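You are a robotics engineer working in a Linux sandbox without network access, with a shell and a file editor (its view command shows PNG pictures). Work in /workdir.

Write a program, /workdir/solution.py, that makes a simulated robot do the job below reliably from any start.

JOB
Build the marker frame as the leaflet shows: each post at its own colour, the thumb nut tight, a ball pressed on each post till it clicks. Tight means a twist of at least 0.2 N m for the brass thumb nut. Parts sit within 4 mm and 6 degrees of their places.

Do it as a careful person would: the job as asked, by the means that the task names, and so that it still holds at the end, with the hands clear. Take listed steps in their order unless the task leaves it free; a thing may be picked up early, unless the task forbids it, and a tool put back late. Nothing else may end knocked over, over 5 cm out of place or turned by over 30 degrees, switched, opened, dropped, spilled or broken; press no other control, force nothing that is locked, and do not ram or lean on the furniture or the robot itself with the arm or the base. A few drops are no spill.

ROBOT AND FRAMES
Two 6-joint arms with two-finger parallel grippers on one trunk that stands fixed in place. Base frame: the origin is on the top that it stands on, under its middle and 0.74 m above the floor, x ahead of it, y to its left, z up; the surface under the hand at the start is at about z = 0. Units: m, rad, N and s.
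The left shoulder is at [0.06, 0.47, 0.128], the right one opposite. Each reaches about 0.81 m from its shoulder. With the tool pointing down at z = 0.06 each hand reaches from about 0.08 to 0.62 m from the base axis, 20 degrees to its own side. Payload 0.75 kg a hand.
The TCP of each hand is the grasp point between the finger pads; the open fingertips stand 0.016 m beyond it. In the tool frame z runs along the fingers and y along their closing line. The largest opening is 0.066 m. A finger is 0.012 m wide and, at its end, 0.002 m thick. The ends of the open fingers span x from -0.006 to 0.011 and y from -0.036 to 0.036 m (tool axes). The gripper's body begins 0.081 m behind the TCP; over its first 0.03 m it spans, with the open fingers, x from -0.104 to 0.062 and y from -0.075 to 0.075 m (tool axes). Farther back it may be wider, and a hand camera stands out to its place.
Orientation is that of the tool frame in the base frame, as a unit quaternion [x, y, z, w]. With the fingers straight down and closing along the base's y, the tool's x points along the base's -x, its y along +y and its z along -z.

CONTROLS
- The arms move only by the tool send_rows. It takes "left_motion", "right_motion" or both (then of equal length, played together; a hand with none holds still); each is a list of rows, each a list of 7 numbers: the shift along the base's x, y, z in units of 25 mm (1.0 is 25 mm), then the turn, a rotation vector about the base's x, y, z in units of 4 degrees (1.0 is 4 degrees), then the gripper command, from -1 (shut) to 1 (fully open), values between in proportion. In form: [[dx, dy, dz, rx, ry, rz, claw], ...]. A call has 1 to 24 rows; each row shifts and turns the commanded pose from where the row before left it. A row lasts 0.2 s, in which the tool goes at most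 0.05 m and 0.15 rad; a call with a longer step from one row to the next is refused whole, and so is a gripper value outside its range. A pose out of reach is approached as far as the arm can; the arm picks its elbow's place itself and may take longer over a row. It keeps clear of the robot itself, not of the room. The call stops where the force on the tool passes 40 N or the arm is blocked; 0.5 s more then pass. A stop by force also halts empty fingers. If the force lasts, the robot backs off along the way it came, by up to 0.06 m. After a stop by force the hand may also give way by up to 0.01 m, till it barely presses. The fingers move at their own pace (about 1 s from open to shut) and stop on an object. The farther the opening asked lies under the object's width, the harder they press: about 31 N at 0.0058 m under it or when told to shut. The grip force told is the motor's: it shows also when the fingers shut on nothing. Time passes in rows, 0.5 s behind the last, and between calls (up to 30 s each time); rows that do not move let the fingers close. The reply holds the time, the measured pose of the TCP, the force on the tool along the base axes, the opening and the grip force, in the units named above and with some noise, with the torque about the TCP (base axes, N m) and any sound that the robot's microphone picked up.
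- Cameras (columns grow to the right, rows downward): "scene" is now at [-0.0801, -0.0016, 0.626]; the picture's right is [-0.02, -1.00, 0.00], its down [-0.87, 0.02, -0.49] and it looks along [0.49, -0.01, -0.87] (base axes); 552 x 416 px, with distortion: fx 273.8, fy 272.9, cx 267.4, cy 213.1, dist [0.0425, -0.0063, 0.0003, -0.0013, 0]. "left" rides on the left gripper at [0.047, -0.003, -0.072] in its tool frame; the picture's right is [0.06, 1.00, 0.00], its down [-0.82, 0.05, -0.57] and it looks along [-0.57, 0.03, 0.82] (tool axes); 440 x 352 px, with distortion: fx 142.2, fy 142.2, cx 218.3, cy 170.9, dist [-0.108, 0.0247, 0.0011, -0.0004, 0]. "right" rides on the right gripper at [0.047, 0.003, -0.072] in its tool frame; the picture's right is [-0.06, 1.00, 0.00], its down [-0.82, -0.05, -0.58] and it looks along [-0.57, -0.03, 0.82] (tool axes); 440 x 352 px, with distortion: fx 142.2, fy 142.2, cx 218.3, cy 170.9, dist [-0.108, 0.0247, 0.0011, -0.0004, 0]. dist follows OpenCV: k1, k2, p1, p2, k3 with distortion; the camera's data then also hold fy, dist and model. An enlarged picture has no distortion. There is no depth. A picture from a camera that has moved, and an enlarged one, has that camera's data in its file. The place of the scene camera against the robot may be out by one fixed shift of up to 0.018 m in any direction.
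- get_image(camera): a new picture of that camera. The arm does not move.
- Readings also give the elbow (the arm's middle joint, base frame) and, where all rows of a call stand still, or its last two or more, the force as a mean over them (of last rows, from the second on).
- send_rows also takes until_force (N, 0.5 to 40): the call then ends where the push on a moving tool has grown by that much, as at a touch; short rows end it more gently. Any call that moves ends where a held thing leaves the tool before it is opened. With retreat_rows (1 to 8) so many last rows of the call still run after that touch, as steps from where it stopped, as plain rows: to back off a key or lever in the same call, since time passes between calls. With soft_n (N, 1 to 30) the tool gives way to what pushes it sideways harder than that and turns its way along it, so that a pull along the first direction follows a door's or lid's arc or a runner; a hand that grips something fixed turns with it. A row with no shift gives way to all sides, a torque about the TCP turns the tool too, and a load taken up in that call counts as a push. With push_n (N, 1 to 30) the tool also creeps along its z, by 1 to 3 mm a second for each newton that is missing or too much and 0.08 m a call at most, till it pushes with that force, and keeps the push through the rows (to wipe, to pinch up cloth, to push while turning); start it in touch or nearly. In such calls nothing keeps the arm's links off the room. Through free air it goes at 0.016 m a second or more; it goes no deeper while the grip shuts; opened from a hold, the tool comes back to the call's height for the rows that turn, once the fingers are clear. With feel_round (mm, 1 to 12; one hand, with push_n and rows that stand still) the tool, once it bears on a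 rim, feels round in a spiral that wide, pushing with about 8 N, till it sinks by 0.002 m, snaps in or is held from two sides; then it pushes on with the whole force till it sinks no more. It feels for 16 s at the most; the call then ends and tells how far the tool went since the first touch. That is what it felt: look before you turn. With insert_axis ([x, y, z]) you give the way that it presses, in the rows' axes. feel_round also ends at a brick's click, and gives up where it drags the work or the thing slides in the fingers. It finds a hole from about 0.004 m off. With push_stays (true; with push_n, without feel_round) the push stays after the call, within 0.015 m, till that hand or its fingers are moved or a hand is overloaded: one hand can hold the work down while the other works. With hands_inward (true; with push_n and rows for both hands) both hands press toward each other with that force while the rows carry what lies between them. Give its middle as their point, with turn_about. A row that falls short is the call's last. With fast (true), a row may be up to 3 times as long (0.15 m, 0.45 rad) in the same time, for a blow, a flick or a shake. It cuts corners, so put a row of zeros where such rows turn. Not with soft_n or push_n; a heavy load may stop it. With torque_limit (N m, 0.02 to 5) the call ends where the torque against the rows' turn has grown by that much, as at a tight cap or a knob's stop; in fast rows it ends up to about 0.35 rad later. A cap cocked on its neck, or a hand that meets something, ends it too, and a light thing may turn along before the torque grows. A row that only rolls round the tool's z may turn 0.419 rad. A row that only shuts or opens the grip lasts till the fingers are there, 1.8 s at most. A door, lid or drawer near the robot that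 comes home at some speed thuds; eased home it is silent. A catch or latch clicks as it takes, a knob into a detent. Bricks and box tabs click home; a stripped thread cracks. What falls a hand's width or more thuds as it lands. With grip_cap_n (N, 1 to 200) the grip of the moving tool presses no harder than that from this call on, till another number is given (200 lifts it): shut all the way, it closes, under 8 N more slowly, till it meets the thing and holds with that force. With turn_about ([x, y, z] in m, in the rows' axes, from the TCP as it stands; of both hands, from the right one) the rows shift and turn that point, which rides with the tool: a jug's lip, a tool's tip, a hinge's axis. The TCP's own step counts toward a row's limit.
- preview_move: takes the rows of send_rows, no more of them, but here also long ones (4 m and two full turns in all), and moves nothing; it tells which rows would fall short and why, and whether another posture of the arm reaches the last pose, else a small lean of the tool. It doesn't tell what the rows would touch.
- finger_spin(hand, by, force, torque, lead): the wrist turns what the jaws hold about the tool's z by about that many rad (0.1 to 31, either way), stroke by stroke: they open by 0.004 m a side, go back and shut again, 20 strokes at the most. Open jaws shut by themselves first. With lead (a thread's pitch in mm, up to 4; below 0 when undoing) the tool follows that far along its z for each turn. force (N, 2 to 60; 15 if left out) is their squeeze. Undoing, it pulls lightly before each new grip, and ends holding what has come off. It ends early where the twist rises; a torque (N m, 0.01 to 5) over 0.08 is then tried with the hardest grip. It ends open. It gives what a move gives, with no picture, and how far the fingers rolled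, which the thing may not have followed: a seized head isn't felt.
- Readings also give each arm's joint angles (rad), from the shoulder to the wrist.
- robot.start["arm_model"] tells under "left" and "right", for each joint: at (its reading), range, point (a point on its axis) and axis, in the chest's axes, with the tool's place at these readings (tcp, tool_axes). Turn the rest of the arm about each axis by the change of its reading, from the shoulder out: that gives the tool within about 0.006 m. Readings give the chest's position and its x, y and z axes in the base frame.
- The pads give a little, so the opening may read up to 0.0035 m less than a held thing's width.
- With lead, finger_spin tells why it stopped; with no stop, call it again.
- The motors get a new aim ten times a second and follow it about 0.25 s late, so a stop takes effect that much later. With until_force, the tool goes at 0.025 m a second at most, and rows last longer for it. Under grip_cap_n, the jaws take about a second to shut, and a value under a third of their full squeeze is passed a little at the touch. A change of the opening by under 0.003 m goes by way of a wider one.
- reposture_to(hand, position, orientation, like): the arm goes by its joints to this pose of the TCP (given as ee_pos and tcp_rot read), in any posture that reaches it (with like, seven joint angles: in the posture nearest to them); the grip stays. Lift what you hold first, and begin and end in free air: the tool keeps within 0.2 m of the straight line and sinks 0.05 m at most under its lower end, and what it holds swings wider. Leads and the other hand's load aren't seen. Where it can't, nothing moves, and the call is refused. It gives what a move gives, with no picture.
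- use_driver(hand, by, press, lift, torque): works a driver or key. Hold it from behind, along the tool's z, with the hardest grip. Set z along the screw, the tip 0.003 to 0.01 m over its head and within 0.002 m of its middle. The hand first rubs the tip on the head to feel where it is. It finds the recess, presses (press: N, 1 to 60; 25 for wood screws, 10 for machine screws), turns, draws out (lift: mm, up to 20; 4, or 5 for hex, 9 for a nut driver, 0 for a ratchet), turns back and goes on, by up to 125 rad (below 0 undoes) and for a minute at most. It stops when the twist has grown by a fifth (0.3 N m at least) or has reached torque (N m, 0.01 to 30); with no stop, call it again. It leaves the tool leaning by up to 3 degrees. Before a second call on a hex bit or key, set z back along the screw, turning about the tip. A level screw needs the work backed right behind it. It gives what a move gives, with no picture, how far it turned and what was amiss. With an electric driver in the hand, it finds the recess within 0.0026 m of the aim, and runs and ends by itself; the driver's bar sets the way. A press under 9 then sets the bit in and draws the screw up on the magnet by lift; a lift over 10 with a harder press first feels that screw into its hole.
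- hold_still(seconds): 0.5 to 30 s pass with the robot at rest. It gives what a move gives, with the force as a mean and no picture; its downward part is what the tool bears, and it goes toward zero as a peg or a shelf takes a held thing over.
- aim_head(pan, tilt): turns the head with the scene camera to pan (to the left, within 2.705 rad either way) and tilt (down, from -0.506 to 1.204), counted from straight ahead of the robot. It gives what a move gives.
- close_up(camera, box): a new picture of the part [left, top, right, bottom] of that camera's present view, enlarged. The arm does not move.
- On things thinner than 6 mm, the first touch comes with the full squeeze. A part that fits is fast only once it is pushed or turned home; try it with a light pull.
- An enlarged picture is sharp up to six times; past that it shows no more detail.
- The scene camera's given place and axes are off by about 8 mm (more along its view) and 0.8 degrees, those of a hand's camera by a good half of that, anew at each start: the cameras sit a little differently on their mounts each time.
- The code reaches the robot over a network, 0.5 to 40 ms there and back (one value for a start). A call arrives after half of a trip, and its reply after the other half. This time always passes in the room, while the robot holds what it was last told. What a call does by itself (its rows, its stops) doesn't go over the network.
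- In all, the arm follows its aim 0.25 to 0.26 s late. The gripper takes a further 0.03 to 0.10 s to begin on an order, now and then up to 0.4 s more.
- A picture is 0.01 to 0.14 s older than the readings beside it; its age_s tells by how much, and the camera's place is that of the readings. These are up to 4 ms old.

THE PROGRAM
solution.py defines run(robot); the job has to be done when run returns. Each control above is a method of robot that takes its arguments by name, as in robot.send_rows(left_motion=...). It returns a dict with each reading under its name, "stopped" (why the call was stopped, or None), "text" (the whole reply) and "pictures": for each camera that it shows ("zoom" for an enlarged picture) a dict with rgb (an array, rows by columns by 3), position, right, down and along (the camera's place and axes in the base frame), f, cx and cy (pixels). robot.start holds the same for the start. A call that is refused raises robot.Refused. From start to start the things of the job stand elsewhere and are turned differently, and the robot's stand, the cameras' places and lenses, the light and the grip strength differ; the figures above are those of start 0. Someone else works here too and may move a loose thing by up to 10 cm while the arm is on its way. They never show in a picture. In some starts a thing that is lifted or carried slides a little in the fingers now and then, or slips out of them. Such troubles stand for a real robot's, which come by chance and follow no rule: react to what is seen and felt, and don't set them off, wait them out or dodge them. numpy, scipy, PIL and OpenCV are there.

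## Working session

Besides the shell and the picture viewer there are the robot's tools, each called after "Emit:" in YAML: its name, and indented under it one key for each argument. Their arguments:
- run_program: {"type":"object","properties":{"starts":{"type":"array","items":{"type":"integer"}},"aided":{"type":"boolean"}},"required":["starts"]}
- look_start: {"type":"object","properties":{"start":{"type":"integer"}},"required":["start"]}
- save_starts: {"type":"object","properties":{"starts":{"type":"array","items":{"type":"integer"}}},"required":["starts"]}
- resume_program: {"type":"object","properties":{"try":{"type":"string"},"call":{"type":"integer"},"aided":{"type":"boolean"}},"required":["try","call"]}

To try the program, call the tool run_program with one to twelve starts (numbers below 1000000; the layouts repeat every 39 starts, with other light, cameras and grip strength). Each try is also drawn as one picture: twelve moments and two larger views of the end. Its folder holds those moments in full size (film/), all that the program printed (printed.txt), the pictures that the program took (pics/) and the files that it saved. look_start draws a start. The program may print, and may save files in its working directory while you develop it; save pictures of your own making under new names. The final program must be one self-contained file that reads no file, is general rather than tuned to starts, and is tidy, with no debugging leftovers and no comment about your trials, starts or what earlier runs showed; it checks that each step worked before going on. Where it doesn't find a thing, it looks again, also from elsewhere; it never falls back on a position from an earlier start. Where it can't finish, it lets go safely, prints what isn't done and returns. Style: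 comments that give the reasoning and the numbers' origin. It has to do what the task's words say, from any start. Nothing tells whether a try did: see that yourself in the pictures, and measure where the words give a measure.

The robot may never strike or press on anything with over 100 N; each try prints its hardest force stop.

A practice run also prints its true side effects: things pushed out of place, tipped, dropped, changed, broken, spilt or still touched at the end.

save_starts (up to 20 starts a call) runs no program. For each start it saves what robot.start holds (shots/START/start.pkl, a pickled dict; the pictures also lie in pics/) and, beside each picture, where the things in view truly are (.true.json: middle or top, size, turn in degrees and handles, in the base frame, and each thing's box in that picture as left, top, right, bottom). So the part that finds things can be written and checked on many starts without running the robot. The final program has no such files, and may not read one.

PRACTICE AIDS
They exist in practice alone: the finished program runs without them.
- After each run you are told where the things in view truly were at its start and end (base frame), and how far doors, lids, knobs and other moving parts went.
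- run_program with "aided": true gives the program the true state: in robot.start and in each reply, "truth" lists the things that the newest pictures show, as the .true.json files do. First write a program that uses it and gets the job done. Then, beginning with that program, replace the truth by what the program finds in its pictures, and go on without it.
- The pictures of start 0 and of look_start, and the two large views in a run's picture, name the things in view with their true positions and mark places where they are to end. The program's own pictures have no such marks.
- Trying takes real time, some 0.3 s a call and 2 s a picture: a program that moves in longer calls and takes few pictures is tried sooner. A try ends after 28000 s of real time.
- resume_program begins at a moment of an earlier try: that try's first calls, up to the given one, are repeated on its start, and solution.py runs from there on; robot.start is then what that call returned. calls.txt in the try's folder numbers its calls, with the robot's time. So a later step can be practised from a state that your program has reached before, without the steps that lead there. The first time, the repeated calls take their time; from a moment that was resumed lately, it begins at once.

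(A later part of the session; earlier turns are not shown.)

```bash
cd /workdir; cat src/g_survey.py; cat src/c_vision.py
```

```text
# ---------------------------------------------------------- finding the things

SHARP = 1000  # focal length of the head's panorama: about 0.7 mm a pixel on the table
UPRIGHT = 0.1  # parts mostly stand upright: another way must fit better by this share


def within_reach(points):
    return (np.abs(points[..., 0] - 0.24) < 0.33) & (np.abs(points[..., 1]) < 0.72)


class Head:
    def __init__(self, robot):
        self.robot, self.gains = robot, 1.0

    def aim(self, pan):
        self.robot.aim_head(pan=pan, tilt=1.13)  # sees from the mast's foot to past the arms' reach
        self.picture = self.robot.get_image(camera="scene")["pictures"]["scene"]
        self.camera = View(self.picture)

    def tiles(self):
        size = self.camera.size
        pixels = np.mgrid[0:size[0]:60j, 0:size[1]:60j].reshape(2, -1).T
        pixels = pixels[within_reach(self.camera.at_height(pixels, 0))]
        low, span = pixels.min(0), np.ptp(pixels, axis=0)
        counts = np.int32(span / size * SHARP / self.camera.focal + 0.7)
        for cell in np.ndindex(*counts):
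            corners = low + (cell + np.array([[0], [1]])) * span / counts
            if np.all((pixels > corners[0]) & (pixels < corners[1]), axis=1).any():
                box = np.clip(corners + [[-4], [4]], 0, size).astype(int).ravel().tolist()
                yield self.robot.close_up(camera="scene", box=box)["pictures"]["zoom"]

    def look(self):
        """The table in one sharp picture, pieced together from close-ups."""
        zoom = SHARP / self.camera.focal[0]
        size, middle = np.int32(self.camera.size * zoom), self.camera.middle * zoom
        rgb = np.zeros((size[1], size[0], 3), np.uint8)
        for tile in self.tiles():
            scale = SHARP / tile["f"]
            shift = middle - 0.5 - scale * (np.array([tile["cx"], tile["cy"]]) - 0.5)
            cv2.warpAffine(np.uint8(tile["rgb"]), np.c_[scale * np.eye(2), shift], tuple(size), rgb,
                           cv2.INTER_LINEAR, cv2.BORDER_TRANSPARENT)
        view = View({**self.picture, "rgb": rgb, "f": SHARP, "fy": SHARP, "cx": middle[0],
                     "cy": middle[1], "dist": np.zeros(5)}, self.gains)
        view.frame = self.camera.frame
        return view


def white_balance(view, plate):
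    """The gains under which the plate's white arrow has no colour cast."""
    arrow = apply(plate.frame, cloud((-68, -46), (-4, 4), (14.6, 14.6), 2))
    white = np.median(view.sample(view.project(arrow)), axis=0)
    return np.clip(white.mean() / (white + 1e-3), 0.85, 1.15)


def silhouette(view, things, but=()):
    """The pixels that the things cover, but for some solids, with 3 mm to spare."""
    mask = np.zeros(view.rgb.shape[:2], np.uint8)
    for thing in things:
        for solid in thing.solids:
            if solid not in but:
                hull = cv2.convexHull(np.int32(view.project(apply(thing.frame, solid.corners))))
                cv2.fillConvexPoly(mask, hull, 1)
                cv2.polylines(mask, [hull], True, 1, int(6 * MM / view.pixel_size(thing.place)) + 1)
    return mask > 0


def opened(mask, radius, regrown=None):
    """What is left of a mask where a disc of that radius fits into it."""
    core = cv2.distanceTransform(np.uint8(mask), cv2.DIST_L2, 5) > radius
    return cv2.distanceTransform(np.uint8(~core), cv2.DIST_L2, 5) <= (regrown or radius)


def blobs(mask, least):
    """The pixels of each patch of a mask with at least so many, largest first."""
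    count, labels, stats, _ = cv2.connectedComponentsWithStats(np.uint8(mask))
    for label in sorted(range(1, count), key=lambda label: -stats[label, 4]):
        x, y, width, height, area = stats[label]
        if area >= least:
            yield np.argwhere(labels[y:y + height, x:x + width] == label)[:, ::-1] + [x, y]


def rests(kind):
    """A part in all the ways that it can rest at the origin, upright first."""
    return [part(kind, pose(turn=rot(EZ * yaw) @ rot(EY * angle * DEG))).resting(np.zeros(3))
            for angle in RESTS[kind]
            for yaw in (YAWS[::1 if kind in POST_LENGTHS else 2] if angle % 180 else [0])]


def least_support(thing):
    """The share of its outline that has to show; a ball's shaded side melts into the mat."""
    return 0.4 if thing.kind == "ball" else 0.55


class Survey:
    """One view of the table from above, sorted by colour."""

    def __init__(self, view):
        self.view = view
        self.per_mm = MM / view.pixel_size(view.at_height(view.middle, 0))
        self.cells = view.project(Relief.ground())
        # The mat is the commonest colour; shadows change its brightness but not its tint.
        seen = view.inside(self.cells) & within_reach(Relief.ground())
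        mat = np.median(view.sample(self.cells)[seen], axis=0)
        self.light = view.rgb.mean(2) / mat.mean()
        tint = view.rgb / (self.light[..., None] + 1e-3)
        alike = (norm(tint - mat) < 0.65 * norm(mat - mat.mean())) & (self.light > 0.25)
        _, labels, stats, _ = cv2.connectedComponentsWithStats(np.uint8(alike), connectivity=4)
        self.mat = alike & (stats[labels, 4] > (50 * self.per_mm) ** 2)

    def mask(self, colour):
        mask = (likeness(colour, self.view.rgb) > 0.4) & ~self.mat
        if colour == "grey":  # half a ball's width sorts out rims, pins and blurred edges
            return opened(mask & (self.light > 0.6), 5 * self.per_mm)
        return opened(mask, 1.2 * self.per_mm)

    def blobs(self, mask, least=60):
        """Patches of at least so many square mm; the smallest, a short post, shows 200."""
        return [blob for blob in blobs(mask, least * self.per_mm ** 2)
                if within_reach(self.view.at_height(blob.mean(0), 0.02))]

    def by_marks(self, thing, known, reach, doubt):
        """Finds the plate or the bar, from red and yellow patches as far apart as its own."""
        red, yellow = (next(solid.centre for solid in thing.solids if solid.colour == paint)
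                       for paint in ("red", "yellow"))
        spots = [[self.view.at_height(blob.mean(0), red[2]) for blob in
                  self.blobs(self.mask(paint) & ~silhouette(self.view, known[:1]))]
                 for paint in ("red", "yellow")]
        guesses = []
        for a, b in itertools.product(*spots):
            if abs(norm(a - b) - norm(red - yellow)) < reach * MM:
                yaw = np.arctan2(*(a - b)[1::-1]) - np.arctan2(*(red - yellow)[1::-1])
                guesses += [thing.at(pose((a + b - turn @ (red + yellow)) / 2, turn))
                            for turn in (rot(EZ * (yaw + off * DEG)) for off in (-5, 0, 5))]
        if guesses:
            fit = locate([self.view], guesses, reach, 3, doubt, known)
            fit = Fit([self.view], fit.thing, doubt, known)
            if fit.support > 0.5:
                return fit.thing
        return None

    def boards(self):
        """The wooden rack (0.18 m long) and tray (0.21 m) that the parts come on."""
        ground = Relief.ground() + EZ * (RACK_TOP + TRAY_TOP) / 2 * MM
        hue, saturation, value = cv2.split(
            cv2.cvtColor(self.view.sample(self.view.project(ground)), cv2.COLOR_RGB2HSV))
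        wood = (np.abs(hue - 40) < 18) & (np.abs(saturation - 0.3) < 0.17) & within_reach(ground)
        wood &= value > 0.85 * np.median(value[within_reach(ground)])
        wood = ~opened(~opened(wood, 1.5), 4)  # closes the gaps that the posts cut
        for cells in blobs(wood, 0.015 / Relief.CELL ** 2):
            middle, size, angle = cv2.minAreaRect(np.float32(cells[:, ::-1]))
            x, y = np.array(size) * Relief.CELL / MM / 2
            if max(x, y) < 120:
                kind, top = ("rack", RACK_TOP) if max(x, y) < 98 else ("tray", TRAY_TOP)
                place = np.r_[np.array(middle) * Relief.CELL + Relief.CORNER, 0]
                yield Thing(kind, [box("wood", (-x, x), (-y, y), (0, top))],
                            pose(place, rot(EZ * angle * DEG)))

    def strange(self, known):
        return ~self.mat & ~silhouette(self.view, known)

    def clutter(self, known):
        """Heights for whatever else is there. Nothing is taken to be steeper than the
        leaflet on its stand, which rises 3 mm for each mm that it covers."""
        strange = cv2.remap(np.uint8(self.strange(known)), np.float32(self.cells), None,
                            cv2.INTER_NEAREST, borderValue=1)
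        depth = cv2.distanceTransform(np.uint8(opened(strange, 3)), cv2.DIST_L2, 5) * Relief.CELL
        return np.minimum(3 * depth, 0.3)

    def parts(self, known, floors):
        """The small parts that account for patches of their colours which nothing known does."""
        # The leaflet and the furniture have such patches too, but well within something bulky.
        found, bulky = [], opened(self.strange(known), 20 * self.per_mm, 36 * self.per_mm)
        for colour, kinds in (("red", ["red"]), ("blue", ["blue"]), ("green", ["level"]),
                              ("brass", ["yellow", "nut"]), ("grey", ["ball"])):
            mask = self.mask(colour)
            mask &= ~silhouette(self.view, known + found, but=[floor.solids[0] for floor in floors])
            least = 220 if colour == "grey" else 60  # grey is common: half a ball has to show
            patches = self.blobs(mask, least)
            while patches:
                patch = patches.pop(0)
                if bulky[patch[:, 1], patch[:, 0]].mean() > 0.9:
                    continue
                fit = self.explain(patch, kinds, floors, known + found)
                rest = np.zeros_like(mask)
                rest[patch[:, 1], patch[:, 0]] = True
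                rest &= ~silhouette(self.view, [fit.thing])
                if fit.support > least_support(fit.thing) and rest.sum() < 0.65 * len(patch):
                    found.append(fit.thing)
                    patches = self.blobs(rest, least) + patches
        return found

    def explain(self, blob, kinds, floors, known):
        """The best fit to a patch among all the ways that those kinds of part can rest."""
        reach, fits = min(0.6 * norm(blob - blob.mean(0)).max() / self.per_mm + 2, 30), []
        for kind in kinds:
            guesses = [self.grounded(thing, blob.mean(0), floors) for thing in rests(kind)]
            if kind in POST_LENGTHS:
                # In one view, a post in the rack looks like one that lies pointing away.
                fit = locate([self.view], guesses[:1], reach, 2, doubts(2, 1, 2, 1), known)
                if fit.support > least_support(fit.thing) and fit.thing.place[2] > 2 * MM:
                    return fit
            fits.append(locate([self.view], guesses, reach, 2, doubts(2, 1, 3, 6), known, favour=UPRIGHT))
        return max(fits, key=lambda fit: fit.merit)

    def grounded(self, thing, pixel, floors):
        """The thing with its middle on a pixel's ray, resting on the highest floor that is there."""
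        middle = apply(thing.frame, thing.solids[0].centre)
        for floor in sorted(floors, key=lambda floor: -floor.top):
            racked = floor.kind == "rack" and thing.kind in POST_LENGTHS and not tilt(thing.frame)
            spot = self.view.at_height(pixel, floor.top - racked * RACK_HOLES * MM + middle[2])
            if floor.hit(spot + EZ, -EZ[None])[0] < np.inf:
                return thing.at(shifted(thing.frame, spot - middle))
        return thing.at(shifted(thing.frame, self.view.at_height(pixel, middle[2]) - middle))


class Table:
    """All that is known of the things on the table."""

    def __init__(self, body):
        self.body, self.plate, self.built, self.skew = body, None, [], 0.0
        self.boards, self.loose = [], []
        self.clutter = np.zeros(Relief.SHAPE, np.float32)

    def seat(self, step):
        """A part's pose on the plate. The bar has some play, and takes along all that is on it."""
        return pose(turn=rot(EZ * self.skew * (step.seat[2] >= HEAD_TOP * MM))) @ pose(step.seat)

    def site(self, but=None):
        """The plate with all that is built on it, as one thing."""
        added = [Placed(solid, self.seat(step))
                 for step in self.built if step is not but for solid in SOLIDS[step.kind]]
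        return Thing("plate", SOLIDS["plate"] + added, self.plate)

    def seated(self, step, proud=0.0):
        return part(step.kind, self.plate @ self.seat(step) @ pose(EZ * proud))

    def take_back(self, step):
        self.built = [other for other in self.built if other is not step]
        self.skew *= step.kind != "bar"

    def things(self, but=None):
        site = [] if self.plate is None else [self.site()]
        return [thing for thing in site + self.boards + self.loose + self.body if thing is not but]

    def relief(self, but=None):
        return Relief(self.things(but), self.clutter)

    def update(self, view):
        """Takes in the head's view: checks what was known, and finds what was not."""
        survey, doubt = Survey(view), doubts(3, 0.5, 0.2, 2)
        fit = Fit([view], self.site().at(flat(self.plate)), doubt)
        site = fit.thing if fit.support > 0.5 else survey.by_marks(fit.thing, [], 42, doubt)
        if not site:
            raise Setback("the plate is not to be seen")
        self.plate, self.boards = flat(site.frame), list(survey.boards())
        self.loose = [thing for thing in self.loose if
                      locate([view], [thing], 4, 2, doubts(1.5, 1, 2, 2), self.things(thing)).support
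                      > least_support(thing)]
        self.discover(survey)
        self.clutter = survey.clutter(self.things())

    def discover(self, survey):
        if not any(known.kind == "bar" for known in self.loose + self.built):
            bar = survey.by_marks(part("bar", pose()), self.things(), 24, doubts(4, 8, 6, 3))
            self.loose += [bar] if bar else []
        deck = Thing("deck", SOLIDS["plate"][:1], self.plate)
        self.loose += survey.parts(self.things(), [deck, *self.boards])


# ------------------------------------------------------------------- pictures

def ramp(value, zero, one):
    return np.clip((value - zero) / (one - zero), 0, 1)


# Hue, its tolerance (degrees), and the saturations over which a pixel goes from
# "not this paint" to "this paint". Bare wood shares the hue of yellow and
# brass but stays under a saturation of 0.42.
PAINTS = {"red": (0, 22, 0.25, 0.5), "blue": (222, 25, 0.2, 0.45), "yellow": (47, 18, 0.42, 0.62),
          "brass": (41, 20, 0.42, 0.62), "green": (100, 28, 0.3, 0.5)}


def likeness(colour, rgb, tinge=0.0):
    """From 0 to 1: how much white-balanced pixels look like the named surface.

    Paint seen at a grazing angle mirrors its surroundings and keeps only a
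    tinge of its hue; `tinge` is the weight with which that counts as well.
    """
    shape = rgb.shape[:-1]
    hsv = cv2.cvtColor(np.float32(rgb).reshape(-1, 1, 3), cv2.COLOR_RGB2HSV)
    hue, saturation, value = (hsv[:, 0, i].reshape(shape) for i in range(3))
    saturation = saturation * value / (value + 6)  # near black, grain alone gives colour
    if colour in PAINTS:
        middle, tolerance, low, high = PAINTS[colour]
        off = np.abs((hue - middle + 180) % 360 - 180)
        glare = 0.4 * tinge * (colour == "green") * ramp(saturation, 0.04, 0.1)  # on the level's glass
        return (ramp(off, tolerance, 0.6 * tolerance) * (ramp(saturation, low, high) + glare)
                + tinge * saturation * np.cos(off * DEG))
    if colour in ("grey", "neutral"):
        # Grey picks up a bluish cast in the shade, while the mat is only faintly green.
        weight = np.interp(hue, (50, 100, 160, 210, 290, 340), (1, 1.7, 1.7, 0.5, 0.5, 1))
        return ramp(saturation * weight, 0.24, 0.05) * (ramp(value, 40, 75) if colour == "grey" else 1)
    lightness = ramp(np.log(value + 10), np.log(15), np.log(265))
    return lightness if colour == "light" else 1 - lightness


class View:
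    """A picture, its lens, and the pose of its camera (x right, y down, z along)."""

    def __init__(self, picture, gains=1.0):
        self.rgb = cv2.GaussianBlur(np.float32(picture["rgb"] * gains), (0, 0), 0.7)
        self.size = np.array(self.rgb.shape[1::-1])
        self.focal = np.array([picture["f"], picture.get("fy", picture["f"])])
        self.middle = np.array([picture["cx"], picture["cy"]]) - 0.5  # told from the corner
        self.lens = np.array(picture.get("dist", np.zeros(5)), float)
        axes = np.array([picture["right"], picture["down"], picture["along"]]).T
        self.frame = pose(picture["position"], Rotation.from_matrix(axes).as_matrix())
        self.riders = []  # what moves with the camera and blocks its sight, in its frame

    @property
    def eye(self):
        return self.frame[:3, 3]

    def project(self, points):
        local = (points - self.eye) @ self.frame[:3, :3]
        plane = np.clip(local[..., :2] / np.maximum(local[..., 2:], 1e-4), -4, 4)
        if self.lens.any():
            k1, k2, p1, p2, k3 = self.lens
            x, y = plane[..., 0], plane[..., 1]
            r2 = x * x + y * y
            radial = 1 + r2 * (k1 + r2 * (k2 + r2 * k3))
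            plane = np.stack([x * radial + 2 * p1 * x * y + p2 * (r2 + 2 * x * x),
                             y * radial + 2 * p2 * x * y + p1 * (r2 + 2 * y * y)], -1)
        return plane * self.focal + self.middle

    def rays(self, pixels):
        plane = (np.asarray(pixels, float) - self.middle) / self.focal
        plane = cv2.undistortPoints(plane.reshape(-1, 1, 2), np.eye(3), self.lens).reshape(plane.shape)
        return unit(np.concatenate([plane, np.ones_like(plane[..., :1])], -1)) @ self.frame[:3, :3].T

    def at_height(self, pixels, height):
        rays = self.rays(pixels)
        return self.eye + rays * ((height - self.eye[2]) / np.minimum(rays[..., 2:], -1e-3))

    def pixel_size(self, point):
        return max((point - self.eye) @ self.frame[:3, 2], 0.03) / self.focal[0]

    def inside(self, pixels, margin=0):
        return np.all((pixels >= margin) & (pixels <= self.size - 1 - margin), axis=-1)

    def sample(self, pixels):
        pixels = np.float32(pixels)
        grid = pixels.reshape(-1, pixels.shape[-2], 2)
        rgb = cv2.remap(self.rgb, grid, None, cv2.INTER_LINEAR, borderMode=cv2.BORDER_REPLICATE)
        return rgb.reshape(*pixels.shape[:-1], 3)

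    def unhidden(self, points, things):
        rays, reach = unit(points - self.eye), norm(points - self.eye)
        clear = np.ones(len(points), bool)
        for thing in [*things, *(rider.at(self.frame @ rider.frame) for rider in self.riders)]:
            clear &= thing.hit(self.eye, rays) > reach - 0.8 * MM
        return clear


# ------------------------------------------------------ fitting models to edges

class Outline:
    """The edges of a thing that a view should show, sampled every few pixels."""

    def __init__(self, view, thing, others=(), spacing=4):
        self.view = view
        rows, colours = [np.zeros((0, 9))], []
        eye = apply(inv(thing.frame), view.eye)
        for solid in thing.solids:
            step = spacing * view.pixel_size(apply(thing.frame, solid.centre))
            for colour, edge in solid.edges(eye, step) if solid.traced else ():
                rows.append(carried(thing.frame, edge))
                colours += [colour] * len(edge)
        points, along, out = np.hsplit(np.vstack(rows), 3)
        pixels = view.project(points)
        normals = unit(view.project(points + 1e-4 * along) - pixels)[:, ::-1] * [1, -1]
        normals *= np.sign(np.sum(normals * (view.project(points + 1e-4 * out) - pixels), 1))[:, None]
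        keep = view.inside(pixels, 3) & view.unhidden(points + 1e-4 * out, [thing, *others])
        self.points, self.pixels, self.normals = points[keep], pixels[keep], normals[keep]
        self.colours = np.array(colours, str)[keep]

    def search(self, reach):
        """Rates every pixel up to `reach` along each normal as that point's edge."""
        side = 3  # pixels from an edge at which its two sides are judged
        self.steps = np.arange(-reach, reach + 1)
        steps = np.arange(-reach - side, reach + side + 1)
        strip = self.pixels[:, None] + steps[:, None] * self.normals[:, None]
        across = (self.normals[:, ::-1] * [1.2, -1.2])[:, None]
        rgb = sum(self.view.sample(strip + k * across) for k in (-1, 0, 1)) / 3
        slope = norm(rgb[:, 2:] - rgb[:, :-2])
        before, here, after = (slope[:, side - 1 + k:][:, :len(self.steps)] for k in (-1, 0, 1))
        self.offsets = self.steps + np.clip(
            0.5 * (after - before) / np.maximum(2 * here - before - after, 1e-3), -0.5, 0.5)
        self.rating = (here >= before) * (here >= after) * ramp(here, 2.5, 6) * here / (here + 12)
        self.rating *= np.maximum(self.contrast(rgb[:, :-2 * side], rgb[:, 2 * side:]), 0)
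        # Black before something dark shows no edge, which says nothing either way.
        self.telling = (self.colours != "black") | (rgb[:, [reach, reach + 2 * side]].max((1, 2)) > 60)

    def contrast(self, inner, outer):
        """From -1 to 1: how much more the inner side has the colour of each point's solid."""
        falls = np.zeros(inner.shape[:2])
        for colour in set(self.colours):
            mine = self.colours == colour
            on, off = inner[mine], outer[mine]
            if colour == "grey" and self.view.riders:  # in a hand's shadow, grey can be all but black
                colour = "neutral"
            change = norm(on - off) / (norm(on + off) + 20)  # to lighter or to darker
            fall = likeness(colour, on, 1) - likeness(colour, off, 1)
            fall /= 0.4 if colour in PAINTS else 0.15
            falls[mine] = {"shiny": 8 * change - 0.25,
                           "neutral": np.maximum(5 * change - 0.25, fall),
                           "black": fall - 1}.get(colour, fall)  # black is darker than a shadow
        return np.clip(falls - 0.05, -1, 1)

    def match(self, moved, spread):
        """For points shifted by `moved` pixels: the nearest good edges and their ratings."""
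        rating = self.rating * np.exp(-0.5 * ((self.offsets - moved[:, None]) / spread) ** 2)
        best = np.arange(len(moved)), rating.argmax(1)
        return self.offsets[best], rating[best]

    def slopes(self, about):
        """Pixels along the normals for each shift, and each turn about a point."""
        arms = self.points - about
        moves = [np.broadcast_to(e, arms.shape) for e in np.eye(3)]
        moves += [np.cross(e, arms) for e in np.eye(3)]
        pixels = self.view.project(self.points + 1e-6 * np.array(moves))
        return np.sum((pixels - self.pixels) * self.normals, -1).T / 1e-6


class Fit:
    """Moves a guess till its edges lie on those in the views.

    `doubt` holds the standard deviations of the guess: three of shift, then
    three of turn. The result is the `thing`, the `count` of edge points that
    found their edge, their share of all (`support`), and a `merit` that also
    charges for the rest, so that different guesses can be compared.
    """

    def __init__(self, views, guess, doubt, others=()):
        state = np.zeros(6)  # in units of the doubt
        self.thing = guess
        for attempt in range(5):
            self.support, self.count, self.merit = 0.0, 0, -np.inf
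            outlines = [Outline(view, self.thing, others) for view in views]
            outlines = [outline for outline in outlines if len(outline.points)]
            if sum(len(outline.points) for outline in outlines) < 8:
                return
            slopes = np.vstack([outline.slopes(self.thing.place) for outline in outlines]) * doubt
            spread = np.clip(np.percentile(norm(slopes), 80), 2, 22) if attempt == 0 else 2.0
            for outline in outlines:
                outline.search(int(2.5 * spread) + 2)
            edges = outlines[0]
            edges.rating = np.vstack([outline.rating for outline in outlines])
            edges.offsets = np.vstack([outline.offsets for outline in outlines])
            # A wide search finds far edges, but can be lured off the right ones nearby.
            step, weights, misses = max(
                (self.settle(edges, slopes, state, spread / part) for part in (1, 2, 4, 8)
                 if spread / part >= 2), key=lambda result: result[1].sum() - 0.2 * norm(result[0]) ** 2)
            state = state + step
            self.thing = guess.at(nudged(guess.frame, doubt * state))
            found = (weights > 0.08) & (np.abs(misses) < 1.2)
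            self.count = found.sum()
            missed = np.sum(~found & np.hstack([outline.telling for outline in outlines]))
            self.support, self.merit = self.count / max(self.count + missed, 8), self.count - 0.7 * missed
            if attempt and np.abs(slopes @ step).max() < 1.0:
                break

    @staticmethod
    def settle(edges, slopes, state, spread):
        """Weighted least squares, looking for edges in an ever narrower band."""
        step = np.zeros(6)
        for width in np.geomspace(1.5 * spread, 1.0, 6 + int(spread)):
            offsets, weights = edges.match(slopes @ step, width)
            weighted = slopes.T * weights / width ** 2
            step = np.linalg.solve(weighted @ slopes + np.eye(6), weighted @ offsets - state)
        return step, weights, offsets - slopes @ step


def doubts(across, along, lean, spin):
    """Standard deviations for Fit from mm across and along z and degrees of lean and spin."""
    return np.array([across * MM, across * MM, along * MM, lean * DEG, lean * DEG, spin * DEG])


def lattice(reach, step, axes=(EX, EY)):
    """Shifts of up to `reach` mm in steps of `step` mm."""
    ticks = np.arange(-(reach // step), reach // step + 1) * step * MM
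    return np.array(list(itertools.product(ticks, repeat=len(axes)))) @ np.array(axes)


def seek(view, thing, reach, step, others=(), axes=(EX, EY)):
    """A coarse search over a lattice of shifts: the best merit, and the thing put there.

    Each outline point adds its contrast less 0.4, so that of two shapes the
    one wins that explains more edges, and one that claims edges in vain loses.
    """
    outline, shifts = Outline(view, thing, others, spacing=6), lattice(reach, step, axes)
    if len(outline.points) < 5:
        return -np.inf, thing
    pixels = view.project(outline.points[:, None] + shifts)
    side = outline.normals[:, None] * max(2.0, 0.8 * step * MM / view.pixel_size(thing.place))
    contrast = outline.contrast(view.sample(pixels - side), view.sample(pixels + side))
    merits = np.sum(contrast - 0.4, axis=0) - 10 * norm(shifts)
    return merits.max(), thing.at(shifted(thing.frame, shifts[merits.argmax()]))


def locate(views, guesses, reach, step, doubt, others=(), axes=(EX, EY), favour=0.0):
    """The best fit that comes of some guesses, each up to `reach` mm off.

    The first guess is the likeliest: another must beat it by the share `favour` of its points.
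    """
    first, *rest = (seek(views[0], guess, reach, step, others, axes) for guess in guesses)
    rest = [found for _, found in sorted(rest, key=lambda found: -found[0])[:4]]
    fits = [Fit(views, start, doubt, others) for start in (guesses[0], first[1], *rest)]
    return max(fits, key=lambda fit: fit.merit + favour * fit.count * (fit in fits[:2]))
```

```bash
cd /workdir; cat src/a_geometry.py src/b_models.py src/f_calibration.py src/z_main.py
```

```text
import collections
import contextlib
import copy
import functools
import itertools

import cv2
import numpy as np
from scipy.optimize import least_squares
from scipy.spatial.transform import Rotation

MM = 0.001
DEG = np.pi / 180
EX, EY, EZ = np.eye(3)
CUBE = np.array(list(itertools.product((-1, 1), repeat=3)))


# ---------------------------------------------------------------- rigid poses

def rot(vector):
    return cv2.Rodrigues(np.asarray(vector, float))[0]


def rotvec(matrix):
    return Rotation.from_matrix(matrix[:3, :3]).as_rotvec()


def pose(place=(0, 0, 0), turn=None):
    out = np.eye(4)
    out[:3, 3] = place
    if turn is not None:
        out[:3, :3] = turn
    return out


def inv(frame):
    return pose(-frame[:3, 3] @ frame[:3, :3], frame[:3, :3].T)


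def apply(frame, points):
    return np.asarray(points) @ frame[:3, :3].T + frame[:3, 3]


def norm(vectors):
    return np.sqrt(np.sum(np.square(vectors), axis=-1))


def unit(vectors):
    return vectors / np.maximum(norm(vectors), 1e-12)[..., None]


def shifted(frame, by):
    return pose(frame[:3, 3] + by, frame[:3, :3])


def nudged(frame, step):
    """The frame shifted by step[:3] and turned about its own origin by step[3:]."""
    return pose(frame[:3, 3] + step[:3], rot(step[3:]) @ frame[:3, :3])


def gap(frame, goal):
    """The step with which nudged() takes frame to goal."""
    return np.r_[goal[:3, 3] - frame[:3, 3], rotvec(goal[:3, :3] @ frame[:3, :3].T)]


def turned(frame, vector, about):
    turn = rot(vector)
    return pose(about - turn @ about, turn) @ frame


def swing(start, end):
    """The rotation vector of the shortest turn from one direction to another."""
    axis = np.cross(start, end)
    if norm(axis) < 1e-9:
        return np.zeros(3) if start @ end > 0 else np.pi * unit(np.cross(start, [0.6, 0.8, 0]))
    return unit(axis) * np.arctan2(norm(axis), start @ end)


def standing(place, axis=EZ):
    return pose(place, rot(swing(EZ, axis)))


def tilt(frame):
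    return np.arccos(np.clip(frame[2, 2], -1, 1))


def flat(frame):
    """The frame laid on the table."""
    return pose(frame[:3, 3] * [1, 1, 0], rot(swing(frame[:3, 2], EZ)) @ frame[:3, :3])


def heading(angle):
    return np.array([np.cos(angle), np.sin(angle), 0.0])


def pointing_down(place, yaw, lean=0.0):
    """A tool pose with the fingers down; a positive lean lowers the camera's side."""
    return pose(place, rot(EZ * yaw) @ np.diag([-1.0, 1.0, -1.0]) @ rot(-EY * lean))


# --------------------------------------------------------------------- solids
# Things are modelled as a few solids each. A solid has corners that span it, and
# tells where rays hit it (what hides what, and how high it is) and its edges as
# seen from an eye: points, tangents and the direction that leads off it.

def circle(centre, radius, step, across=(EX, EY)):
    count = int(np.clip(2 * np.pi * radius / step, 8, 90))
    angle = np.arange(count)[:, None] * 2 * np.pi / count
    out = np.cos(angle) * across[0] + np.sin(angle) * across[1]
    along = np.cos(angle) * across[1] - np.sin(angle) * across[0]
    return np.hstack([centre + radius * out, along, out])


def line(start, end, out, step):
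    count = int(np.clip(norm(end - start) / step, 1, 30))
    share = (np.arange(count)[:, None] + 0.5) / count
    rest = np.tile(np.r_[unit(end - start), out], (count, 1))
    return np.hstack([start + share * (end - start), rest])


class Cylinder:
    """Upright in its thing's frame, sizes in mm. `traced` names the edges to fit."""

    def __init__(self, colour, radius, low, high, at=(0, 0), traced="outline", bore=0.0):
        self.colour, self.traced = colour, traced
        self.radius, self.bore, self.half = radius * MM, bore * MM, (high - low) / 2 * MM
        self.centre = np.array([*at, (low + high) / 2]) * MM
        rim = circle(self.centre, self.radius, 0.39 * self.radius)[:, :3]
        self.corners = np.vstack([rim + self.half * EZ, rim - self.half * EZ])

    def hit(self, eye, rays):
        eye = eye - self.centre
        a = np.maximum(rays[:, 0] ** 2 + rays[:, 1] ** 2, 1e-12)
        b = rays[:, :2] @ eye[:2]
        square = b * b - a * (eye[:2] @ eye[:2] - self.radius ** 2)
        root = np.sqrt(np.maximum(square, 0))
        caps = (np.array([[-self.half], [self.half]]) - eye[2]) / (rays[:, 2] + 1e-12)
        near = np.maximum((-b - root) / a, caps.min(0))
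        far = np.minimum((-b + root) / a, caps.max(0))
        return np.where((square > 0) & (near <= far) & (far > 0), near, np.inf)

    def edges(self, eye, step):
        eye = eye - self.centre
        for sign in (1, -1):
            middle = self.centre + sign * self.half * EZ
            facing = sign * eye[2] > self.half
            if facing and self.bore:
                yield "hole", circle(middle, self.bore, step)
            rim = circle(middle, self.radius, step)
            # A rim is outline where just one of the cap and the wall faces the eye.
            wall = rim[:, 6:8] @ eye[:2] > self.radius
            shown = {"outline": wall != facing, "wall": wall, "cap": np.full(len(rim), facing)}
            yield self.colour, rim[shown[self.traced]]
        away = norm(eye[:2])
        if self.traced != "cap" and away > self.radius * 1.05:
            for sign in (1, -1):
                out = heading(np.arctan2(eye[1], eye[0]) + sign * np.arccos(self.radius / away))
                middle, half = self.centre + out * self.radius, self.half * EZ
                yield self.colour, line(middle - half, middle + half, out, step * norm(eye) / away)


class Sphere:
    def __init__(self, colour, radius):
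        self.colour, self.traced = colour, "outline"
        self.radius, self.centre = radius * MM, np.zeros(3)
        self.corners = self.radius * unit(np.array(list(itertools.product(range(-2, 3), repeat=3))))

    def hit(self, eye, rays):
        b = rays @ eye
        square = b * b - (eye @ eye - self.radius ** 2)
        return np.where((square > 0) & (b < 0), -b - np.sqrt(np.abs(square)), np.inf)

    def edges(self, eye, step):
        share = min((self.radius / norm(eye)) ** 2, 0.99)
        first = unit(np.cross(eye, [0.6, 0.8, 0.01]))
        across = first, np.cross(unit(eye), first)
        yield self.colour, circle(eye * share, self.radius * np.sqrt(1 - share), step, across)


class Prism:
    """The convex solid between two polygons with matching corners, in mm."""

    def __init__(self, colour, base, cap, traced="outline"):
        self.colour, self.traced = colour, traced
        self.corners = np.array([*base, *cap], float) * MM
        self.centre = self.corners.mean(0)
        n = len(base)
        faces = [list(range(n, 2 * n)), list(range(n))]
        faces += [[i, (i + 1) % n, n + (i + 1) % n, n + i] for i in range(n)]
        middles = np.array([self.corners[face].mean(0) for face in faces])
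        normals = np.array([np.linalg.svd(self.corners[face] - middle)[2][2]
                            for face, middle in zip(faces, middles)])
        self.normals = normals * np.sign(np.sum(normals * (middles - self.centre), 1))[:, None]
        self.offsets = np.sum(self.normals * middles, 1)
        self.seams = [(i, j, *sorted(set(faces[i]) & set(faces[j])))
                      for i, j in itertools.combinations(range(n + 2), 2)
                      if len(set(faces[i]) & set(faces[j])) == 2]

    def hit(self, eye, rays):
        slope = rays @ self.normals.T + 1e-12
        reach = (self.offsets - self.normals @ eye) / slope
        near = np.where(slope < 0, reach, -np.inf).max(1)
        far = np.where(slope > 0, reach, np.inf).min(1)
        return np.where((near <= far) & (far > 0), near, np.inf)

    def edges(self, eye, step):
        facing = self.normals @ eye > self.offsets
        for i, j, a, b in self.seams:
            if (i == 0 and facing[0]) if self.traced == "cap" else facing[i] != facing[j]:
                seen, other = (i, j) if facing[i] else (j, i)
                out = unit(np.cross(self.corners[b] - self.corners[a], self.normals[seen]))
                out *= np.sign(out @ self.normals[other])
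                yield self.colour, line(self.corners[a], self.corners[b], out, step)


def slab(colour, outline, low, high, traced="outline"):
    return Prism(colour, [(*p, low) for p in outline], [(*p, high) for p in outline], traced)


def box(colour, x, y, z, traced="outline"):
    return slab(colour, [(x[0], y[0]), (x[1], y[0]), (x[1], y[1]), (x[0], y[1])], *z, traced)


def carried(frame, edge):
    """An edge's points and its two directions, taken out of a frame."""
    return (edge.reshape(-1, 3, 3) @ frame[:3, :3].T).reshape(-1, 9) + np.r_[frame[:3, 3], [0] * 6]


class Placed:
    """A solid with a pose of its own in its thing's frame, as a part has on the plate."""

    def __init__(self, solid, frame):
        self.solid, self.frame, self.back = solid, frame, inv(frame)
        self.colour, self.traced = solid.colour, solid.traced
        self.centre, self.corners = apply(frame, solid.centre), apply(frame, solid.corners)

    def hit(self, eye, rays):
        return self.solid.hit(apply(self.back, eye), rays @ self.frame[:3, :3])

    def edges(self, eye, step):
        for colour, edge in self.solid.edges(apply(self.back, eye), step):
            yield colour, carried(self.frame, edge)


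class Thing:
    def __init__(self, kind, solids, frame):
        self.kind, self.solids, self.frame = kind, solids, frame

    @property
    def place(self):
        return self.frame[:3, 3]

    @property
    def axis(self):
        return self.frame[:3, 2]

    def at(self, frame):
        return Thing(self.kind, self.solids, frame)

    def toward(self, frame):
        """The part at another pose. All but the bar are round, and keep their spin."""
        if self.kind != "bar":
            frame = pose(frame[:3, 3], rot(swing(self.axis, frame[:3, 2])) @ self.frame[:3, :3])
        return self.at(frame)

    @property
    def corners(self):
        return apply(self.frame, np.vstack([solid.corners for solid in self.solids]))

    @property
    def top(self):
        return self.corners[:, 2].max()

    @property
    def footing(self):
        """The spot under its main solid, at the height of its underside."""
        return np.r_[apply(self.frame, self.solids[0].centre)[:2], self.corners[:, 2].min()]

    def resting(self, spot):
        return self.at(shifted(self.frame, spot - self.footing))

    def bounds(self, margin=0):
        """The corners of its bounding box, grown by `margin` mm."""
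        corners = np.vstack([solid.corners for solid in self.solids])
        corners = np.where(CUBE < 0, corners.min(0), corners.max(0))
        return apply(self.frame, corners + CUBE * margin * MM)

    def hit(self, eye, rays):
        eye, rays = apply(inv(self.frame), eye), rays @ self.frame[:3, :3]
        return np.min([solid.hit(eye, rays) for solid in self.solids], axis=0)


# ------------------------------------------------------------------ the parts
# Sizes in mm, measured by fitting these same models to close-ups. Each part's
# z is up in the finished frame. The plate's x points away from its arrow.

PLATE_TOP, SOCKET_DEPTH, HEAD_TOP, BAR_THICKNESS, STUD_TOP = 14, 18, 84, 12, 109
PLATE_SOCKETS = [("red", (-75, 48)), ("blue", (0, 48)), ("yellow", (75, -48)),
                 ("blue", (-75, -48)), (None, (75, 48)), (None, (0, -48))]
BAR_SOCKETS = [("yellow", (-58.2, 0)), ("red", (95.8, 0))]
RING_AT = (62, 0)
THREAD = 6  # the nut slides down the stud's tip to this height over the bar; the pitch is 1 mm
POST_LENGTHS = {"yellow": 45, "blue": 65, "red": 85}  # up to the shoulder under the pin
PIN_LENGTH, BALL_RADIUS, STEM_END = 7, 12.5, 17.5

SOLIDS = {
    "plate": [
        box("dark", (-95, 95), (-68, 68), (3.9, 13)),  # on feet; its edges are rounded
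        *(Cylinder("light", 10.37, 13, PLATE_TOP + SOCKET_DEPTH, at, "cap")
          for _, at in PLATE_SOCKETS),
        *(Cylinder(paint, 17.5, 13, 14.35, at, "cap") for paint, at in PLATE_SOCKETS if paint),
        slab("light", [(-82.65, 0), (-39.8, -20.35), (-39.8, 20.35)], 13, 14.6, "cap"),
        Cylinder("light", 15.5, 13, 18.7, RING_AT, "cap"),
        box("light", (-10, 10), (-10, 10), (13, 78), None),
        box("light", (-21.75, 35.9), (-11.9, 11.9), (77, HEAD_TOP - 0.25), "cap"),
        box("light", (-5, 5), (-5, 5), (HEAD_TOP, HEAD_TOP + 10), None),
        Cylinder("light", 3, HEAD_TOP, STUD_TOP, traced=None)],
    "bar": [
        box("dark", (-71, 108.4), (-11.9, 11.9), (0, BAR_THICKNESS)),
        box("hole", (-5.75, 5.75), (-5.75, 5.75), (6, BAR_THICKNESS + 0.05), "cap"),
        *(Cylinder(paint, 10.3, BAR_THICKNESS, BAR_THICKNESS + SOCKET_DEPTH, at)
          for paint, at in BAR_SOCKETS)],
    "level": [Cylinder("green", 11.9, 0.5, 17.5), Cylinder("light", 3, 17, 18.1, traced="cap")],
    "nut": [Cylinder("brass", 13, 4, 14, bore=3.4), Cylinder("shiny", 7.9, 0, 4, traced="wall", bore=3.4)],
    "ball": [Sphere("grey", BALL_RADIUS), Cylinder("black", 7, -STEM_END, -10.4)],
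    **{paint: [Cylinder(paint, 5, 0, length),
               Cylinder("shiny", 2.5, length, length + PIN_LENGTH)]
       for paint, length in POST_LENGTHS.items()},
}


def part(kind, frame):
    return Thing(kind, SOLIDS[kind], frame)


def fingers(opening):
    """Both fingers in the tool's frame: a tapering tip on a thick shank."""
    solids, half = [], opening / 2 / MM
    for side in (1, -1):
        def section(x, y, z):
            return [(x[i], side * (half + y[j]), z) for i, j in ((0, 0), (1, 0), (1, 1), (0, 1))]
        waist = section((-13.35, 14.46), (3.17, 16.46), -16)
        solids += [Prism("dark", section((-1.72, 8.32), (-0.08, 1.5), 16), waist),
                   Prism("dark", waist, section((-26, 26), (3.17, 22), -50), None)]
    return Thing("fingers", solids, pose())


def robot_body(shoulders):
    """The head's mast, which leans back, and the arms' bases."""
    square = np.array([(26, 26, 80), (-26, 26, 80), (-26, -26, 80), (26, -26, 80)])
    mast = [Cylinder("light", 52, 0, 30), box("dark", (-36, 36), (-36, 36), (30, 80)),
            Prism("dark", square, square + (-90, 0, 320))]
    base = [Cylinder("dark", 112, 0, 20), Cylinder("dark", 65, 20, 150)]
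    return [Thing("mast", mast, pose()),
            *(Thing("base", base, pose(shoulder * [1, 1, 0])) for shoulder in shoulders)]


# The tilts, in degrees, at which a loose part can rest. A ball stays put at any
# tilt from where its stem touches the table.
RESTS = {"level": (0, 90, 180), "nut": (0, 90, 180), "ball": (0, 72, 100, 125, 150, 180),
         "bar": (0,), **{paint: (0, 90) for paint in POST_LENGTHS}}
RACK_TOP, RACK_HOLES, TRAY_TOP = 18, 14, 10

# A part's width across the jaws and the spots in its frame at which it may be
# pinched (mm), and the hand's lean that gives the camera the best sight of it.
Grip = collections.namedtuple("Grip", "width spots lean")
GRIPS = {"level": Grip(24, [(0, 0, 14), (0, 0, 9)], 10),
         "ball": Grip(25, [(0, 0, 0)], 20),
         "nut": Grip(26, [(0, 0, 9), (0, 0, 6)], 0),
         "bar": Grip(24, [(x, 0, 8) for x in (19, 44, -6, 66, -28)], 5),  # it balances at 19
         **{paint: Grip(10, [(0, 0, 32)], 10) for paint in POST_LENGTHS}}

Step = collections.namedtuple("Step", "name kind seat depth")


def leaflet():
    """The steps in the leaflet's order: the part, its seat on the plate, and how deep it goes in."""
    def step(name, kind, at, height, depth):
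        return Step(name, kind, np.array([*at, height]) * MM, depth * MM)

    def posts_and_balls(where, sockets, floor):
        names = [f"{paint} post at ({x:.0f}, {y:.0f}) mm on the {where}" for paint, (x, y) in sockets]
        for name, (paint, at) in zip(names, sockets):
            yield step(name, paint, at, floor, SOCKET_DEPTH)
        for name, (paint, at) in zip(names, sockets):
            yield step("ball on the " + name, "ball", at,
                       floor + POST_LENGTHS[paint] + STEM_END, PIN_LENGTH)

    bar_top = HEAD_TOP + BAR_THICKNESS
    return [step("bubble level", "level", RING_AT, PLATE_TOP, 4.7),
            *posts_and_balls("plate", PLATE_SOCKETS[:4], PLATE_TOP),
            step("cross bar", "bar", (0, 0), HEAD_TOP, STUD_TOP - HEAD_TOP),
            step("thumb nut", "nut", (0, 0), bar_top, STUD_TOP - bar_top),
            *posts_and_balls("bar", BAR_SOCKETS[::-1], bar_top)]


# ---------------------------------------------------------------- calibration

def finger_shot(arm):
    arm.camera.frame = arm.told_mount
    view = close_up(arm.robot, arm.side, arm.camera, CUBE * [25, 52, 20] * MM, 1.0)
    view.frame = arm.told_mount
    return view


def find_mount(arm, shots):
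    """Where the camera sits on the hand, from how it sees the fingertips.

    In the mean of shots from several poses the fingers stand out from any background.
    """
    view, hand = copy.copy(shots[0]), fingers(arm.width)
    view.rgb = np.mean([shot.rgb for shot in shots], axis=0)
    for reach, step in ((18, 2), (3, 0.75)):
        _, hand = seek(view, hand, reach, step, axes=view.frame[:3, :3].T)
    fit = Fit([view], hand, doubts(1.5, 1.5, 0.4, 0.4))
    if fit.support < 0.7:
        raise Setback(f"the {arm.side} camera does not make out its fingers")
    return inv(fit.thing.frame) @ arm.told_mount


def viewpoints(arm, target):
    """Four different postures from which the hand points at a target, 0.2 m or more up."""
    way = (target - arm.shoulder) * [1, 1, 0]
    ahead, far = unit(way), min(norm(way) - 0.06, 0.52)
    for reach, aside, height, spin in ((far - 0.04, 0, 0.19, 0),
                                       (far, 0.09, 0.2, 50), (far, -0.09, 0.2, -50),
                                       (np.clip(far - 0.2, 0.22, 0.4), 0, 0.26, 0)):
        place = arm.shoulder * [1, 1, 0] + reach * ahead + aside * np.cross(EZ, ahead) + height * EZ
        tool = pointing_down(place, np.arctan2(way[1], way[0]) - spin * DEG)
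        yield turned(tool, 0.85 * swing(-EZ, unit(target - place)), place)


def calibrate(sightings, mounts, plate):
    """Finds the joint offsets, camera mounts and plate pose that explain all sightings.

    A sighting is (arm, read joints, the plate's pose in the camera's frame). The
    plate lies flat on the table, which ties down the heights and the tilts.
    Returns the plate's pose, and by how much each sighting still misses it.
    """
    arms = list(mounts)
    # How far each unknown may be off: the plate's x, y and heading as the head
    # saw it, then per arm six joints and the mount as the fingertips gave it.
    scale = np.r_[12 * MM, 12 * MM, DEG, np.tile(np.r_[[2 * DEG] * 6, doubts(0.3, 0.3, 0.4, 0.4)], len(arms))]

    def misfit(state):
        shift, spin, rest = np.split(state * scale, [2, 3])
        frame = nudged(plate, np.r_[shift, 0, 0, 0, spin])
        for arm, (offsets, mount) in zip(arms, rest.reshape(-1, 2, 6)):
            arm.offsets, arm.mount = offsets, nudged(pose(), mount) @ mounts[arm]
        misses = np.array([gap(frame, arm.forward(joints + arm.offsets) @ arm.mount @ seen)
                           for arm, joints, seen in sightings])
        return np.r_[state, np.ravel(misses / doubts(0.5, 0.5, 0.2, 0.15))], frame, norm(misses[:, :3])

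    state = least_squares(lambda state: misfit(state)[0], np.zeros(len(scale)), loss="soft_l1", f_scale=3).x
    return misfit(state)[1:]


def run(robot):
    job = Job(robot)
    try:
        job.build()
    finally:
        job.wind_up()
```

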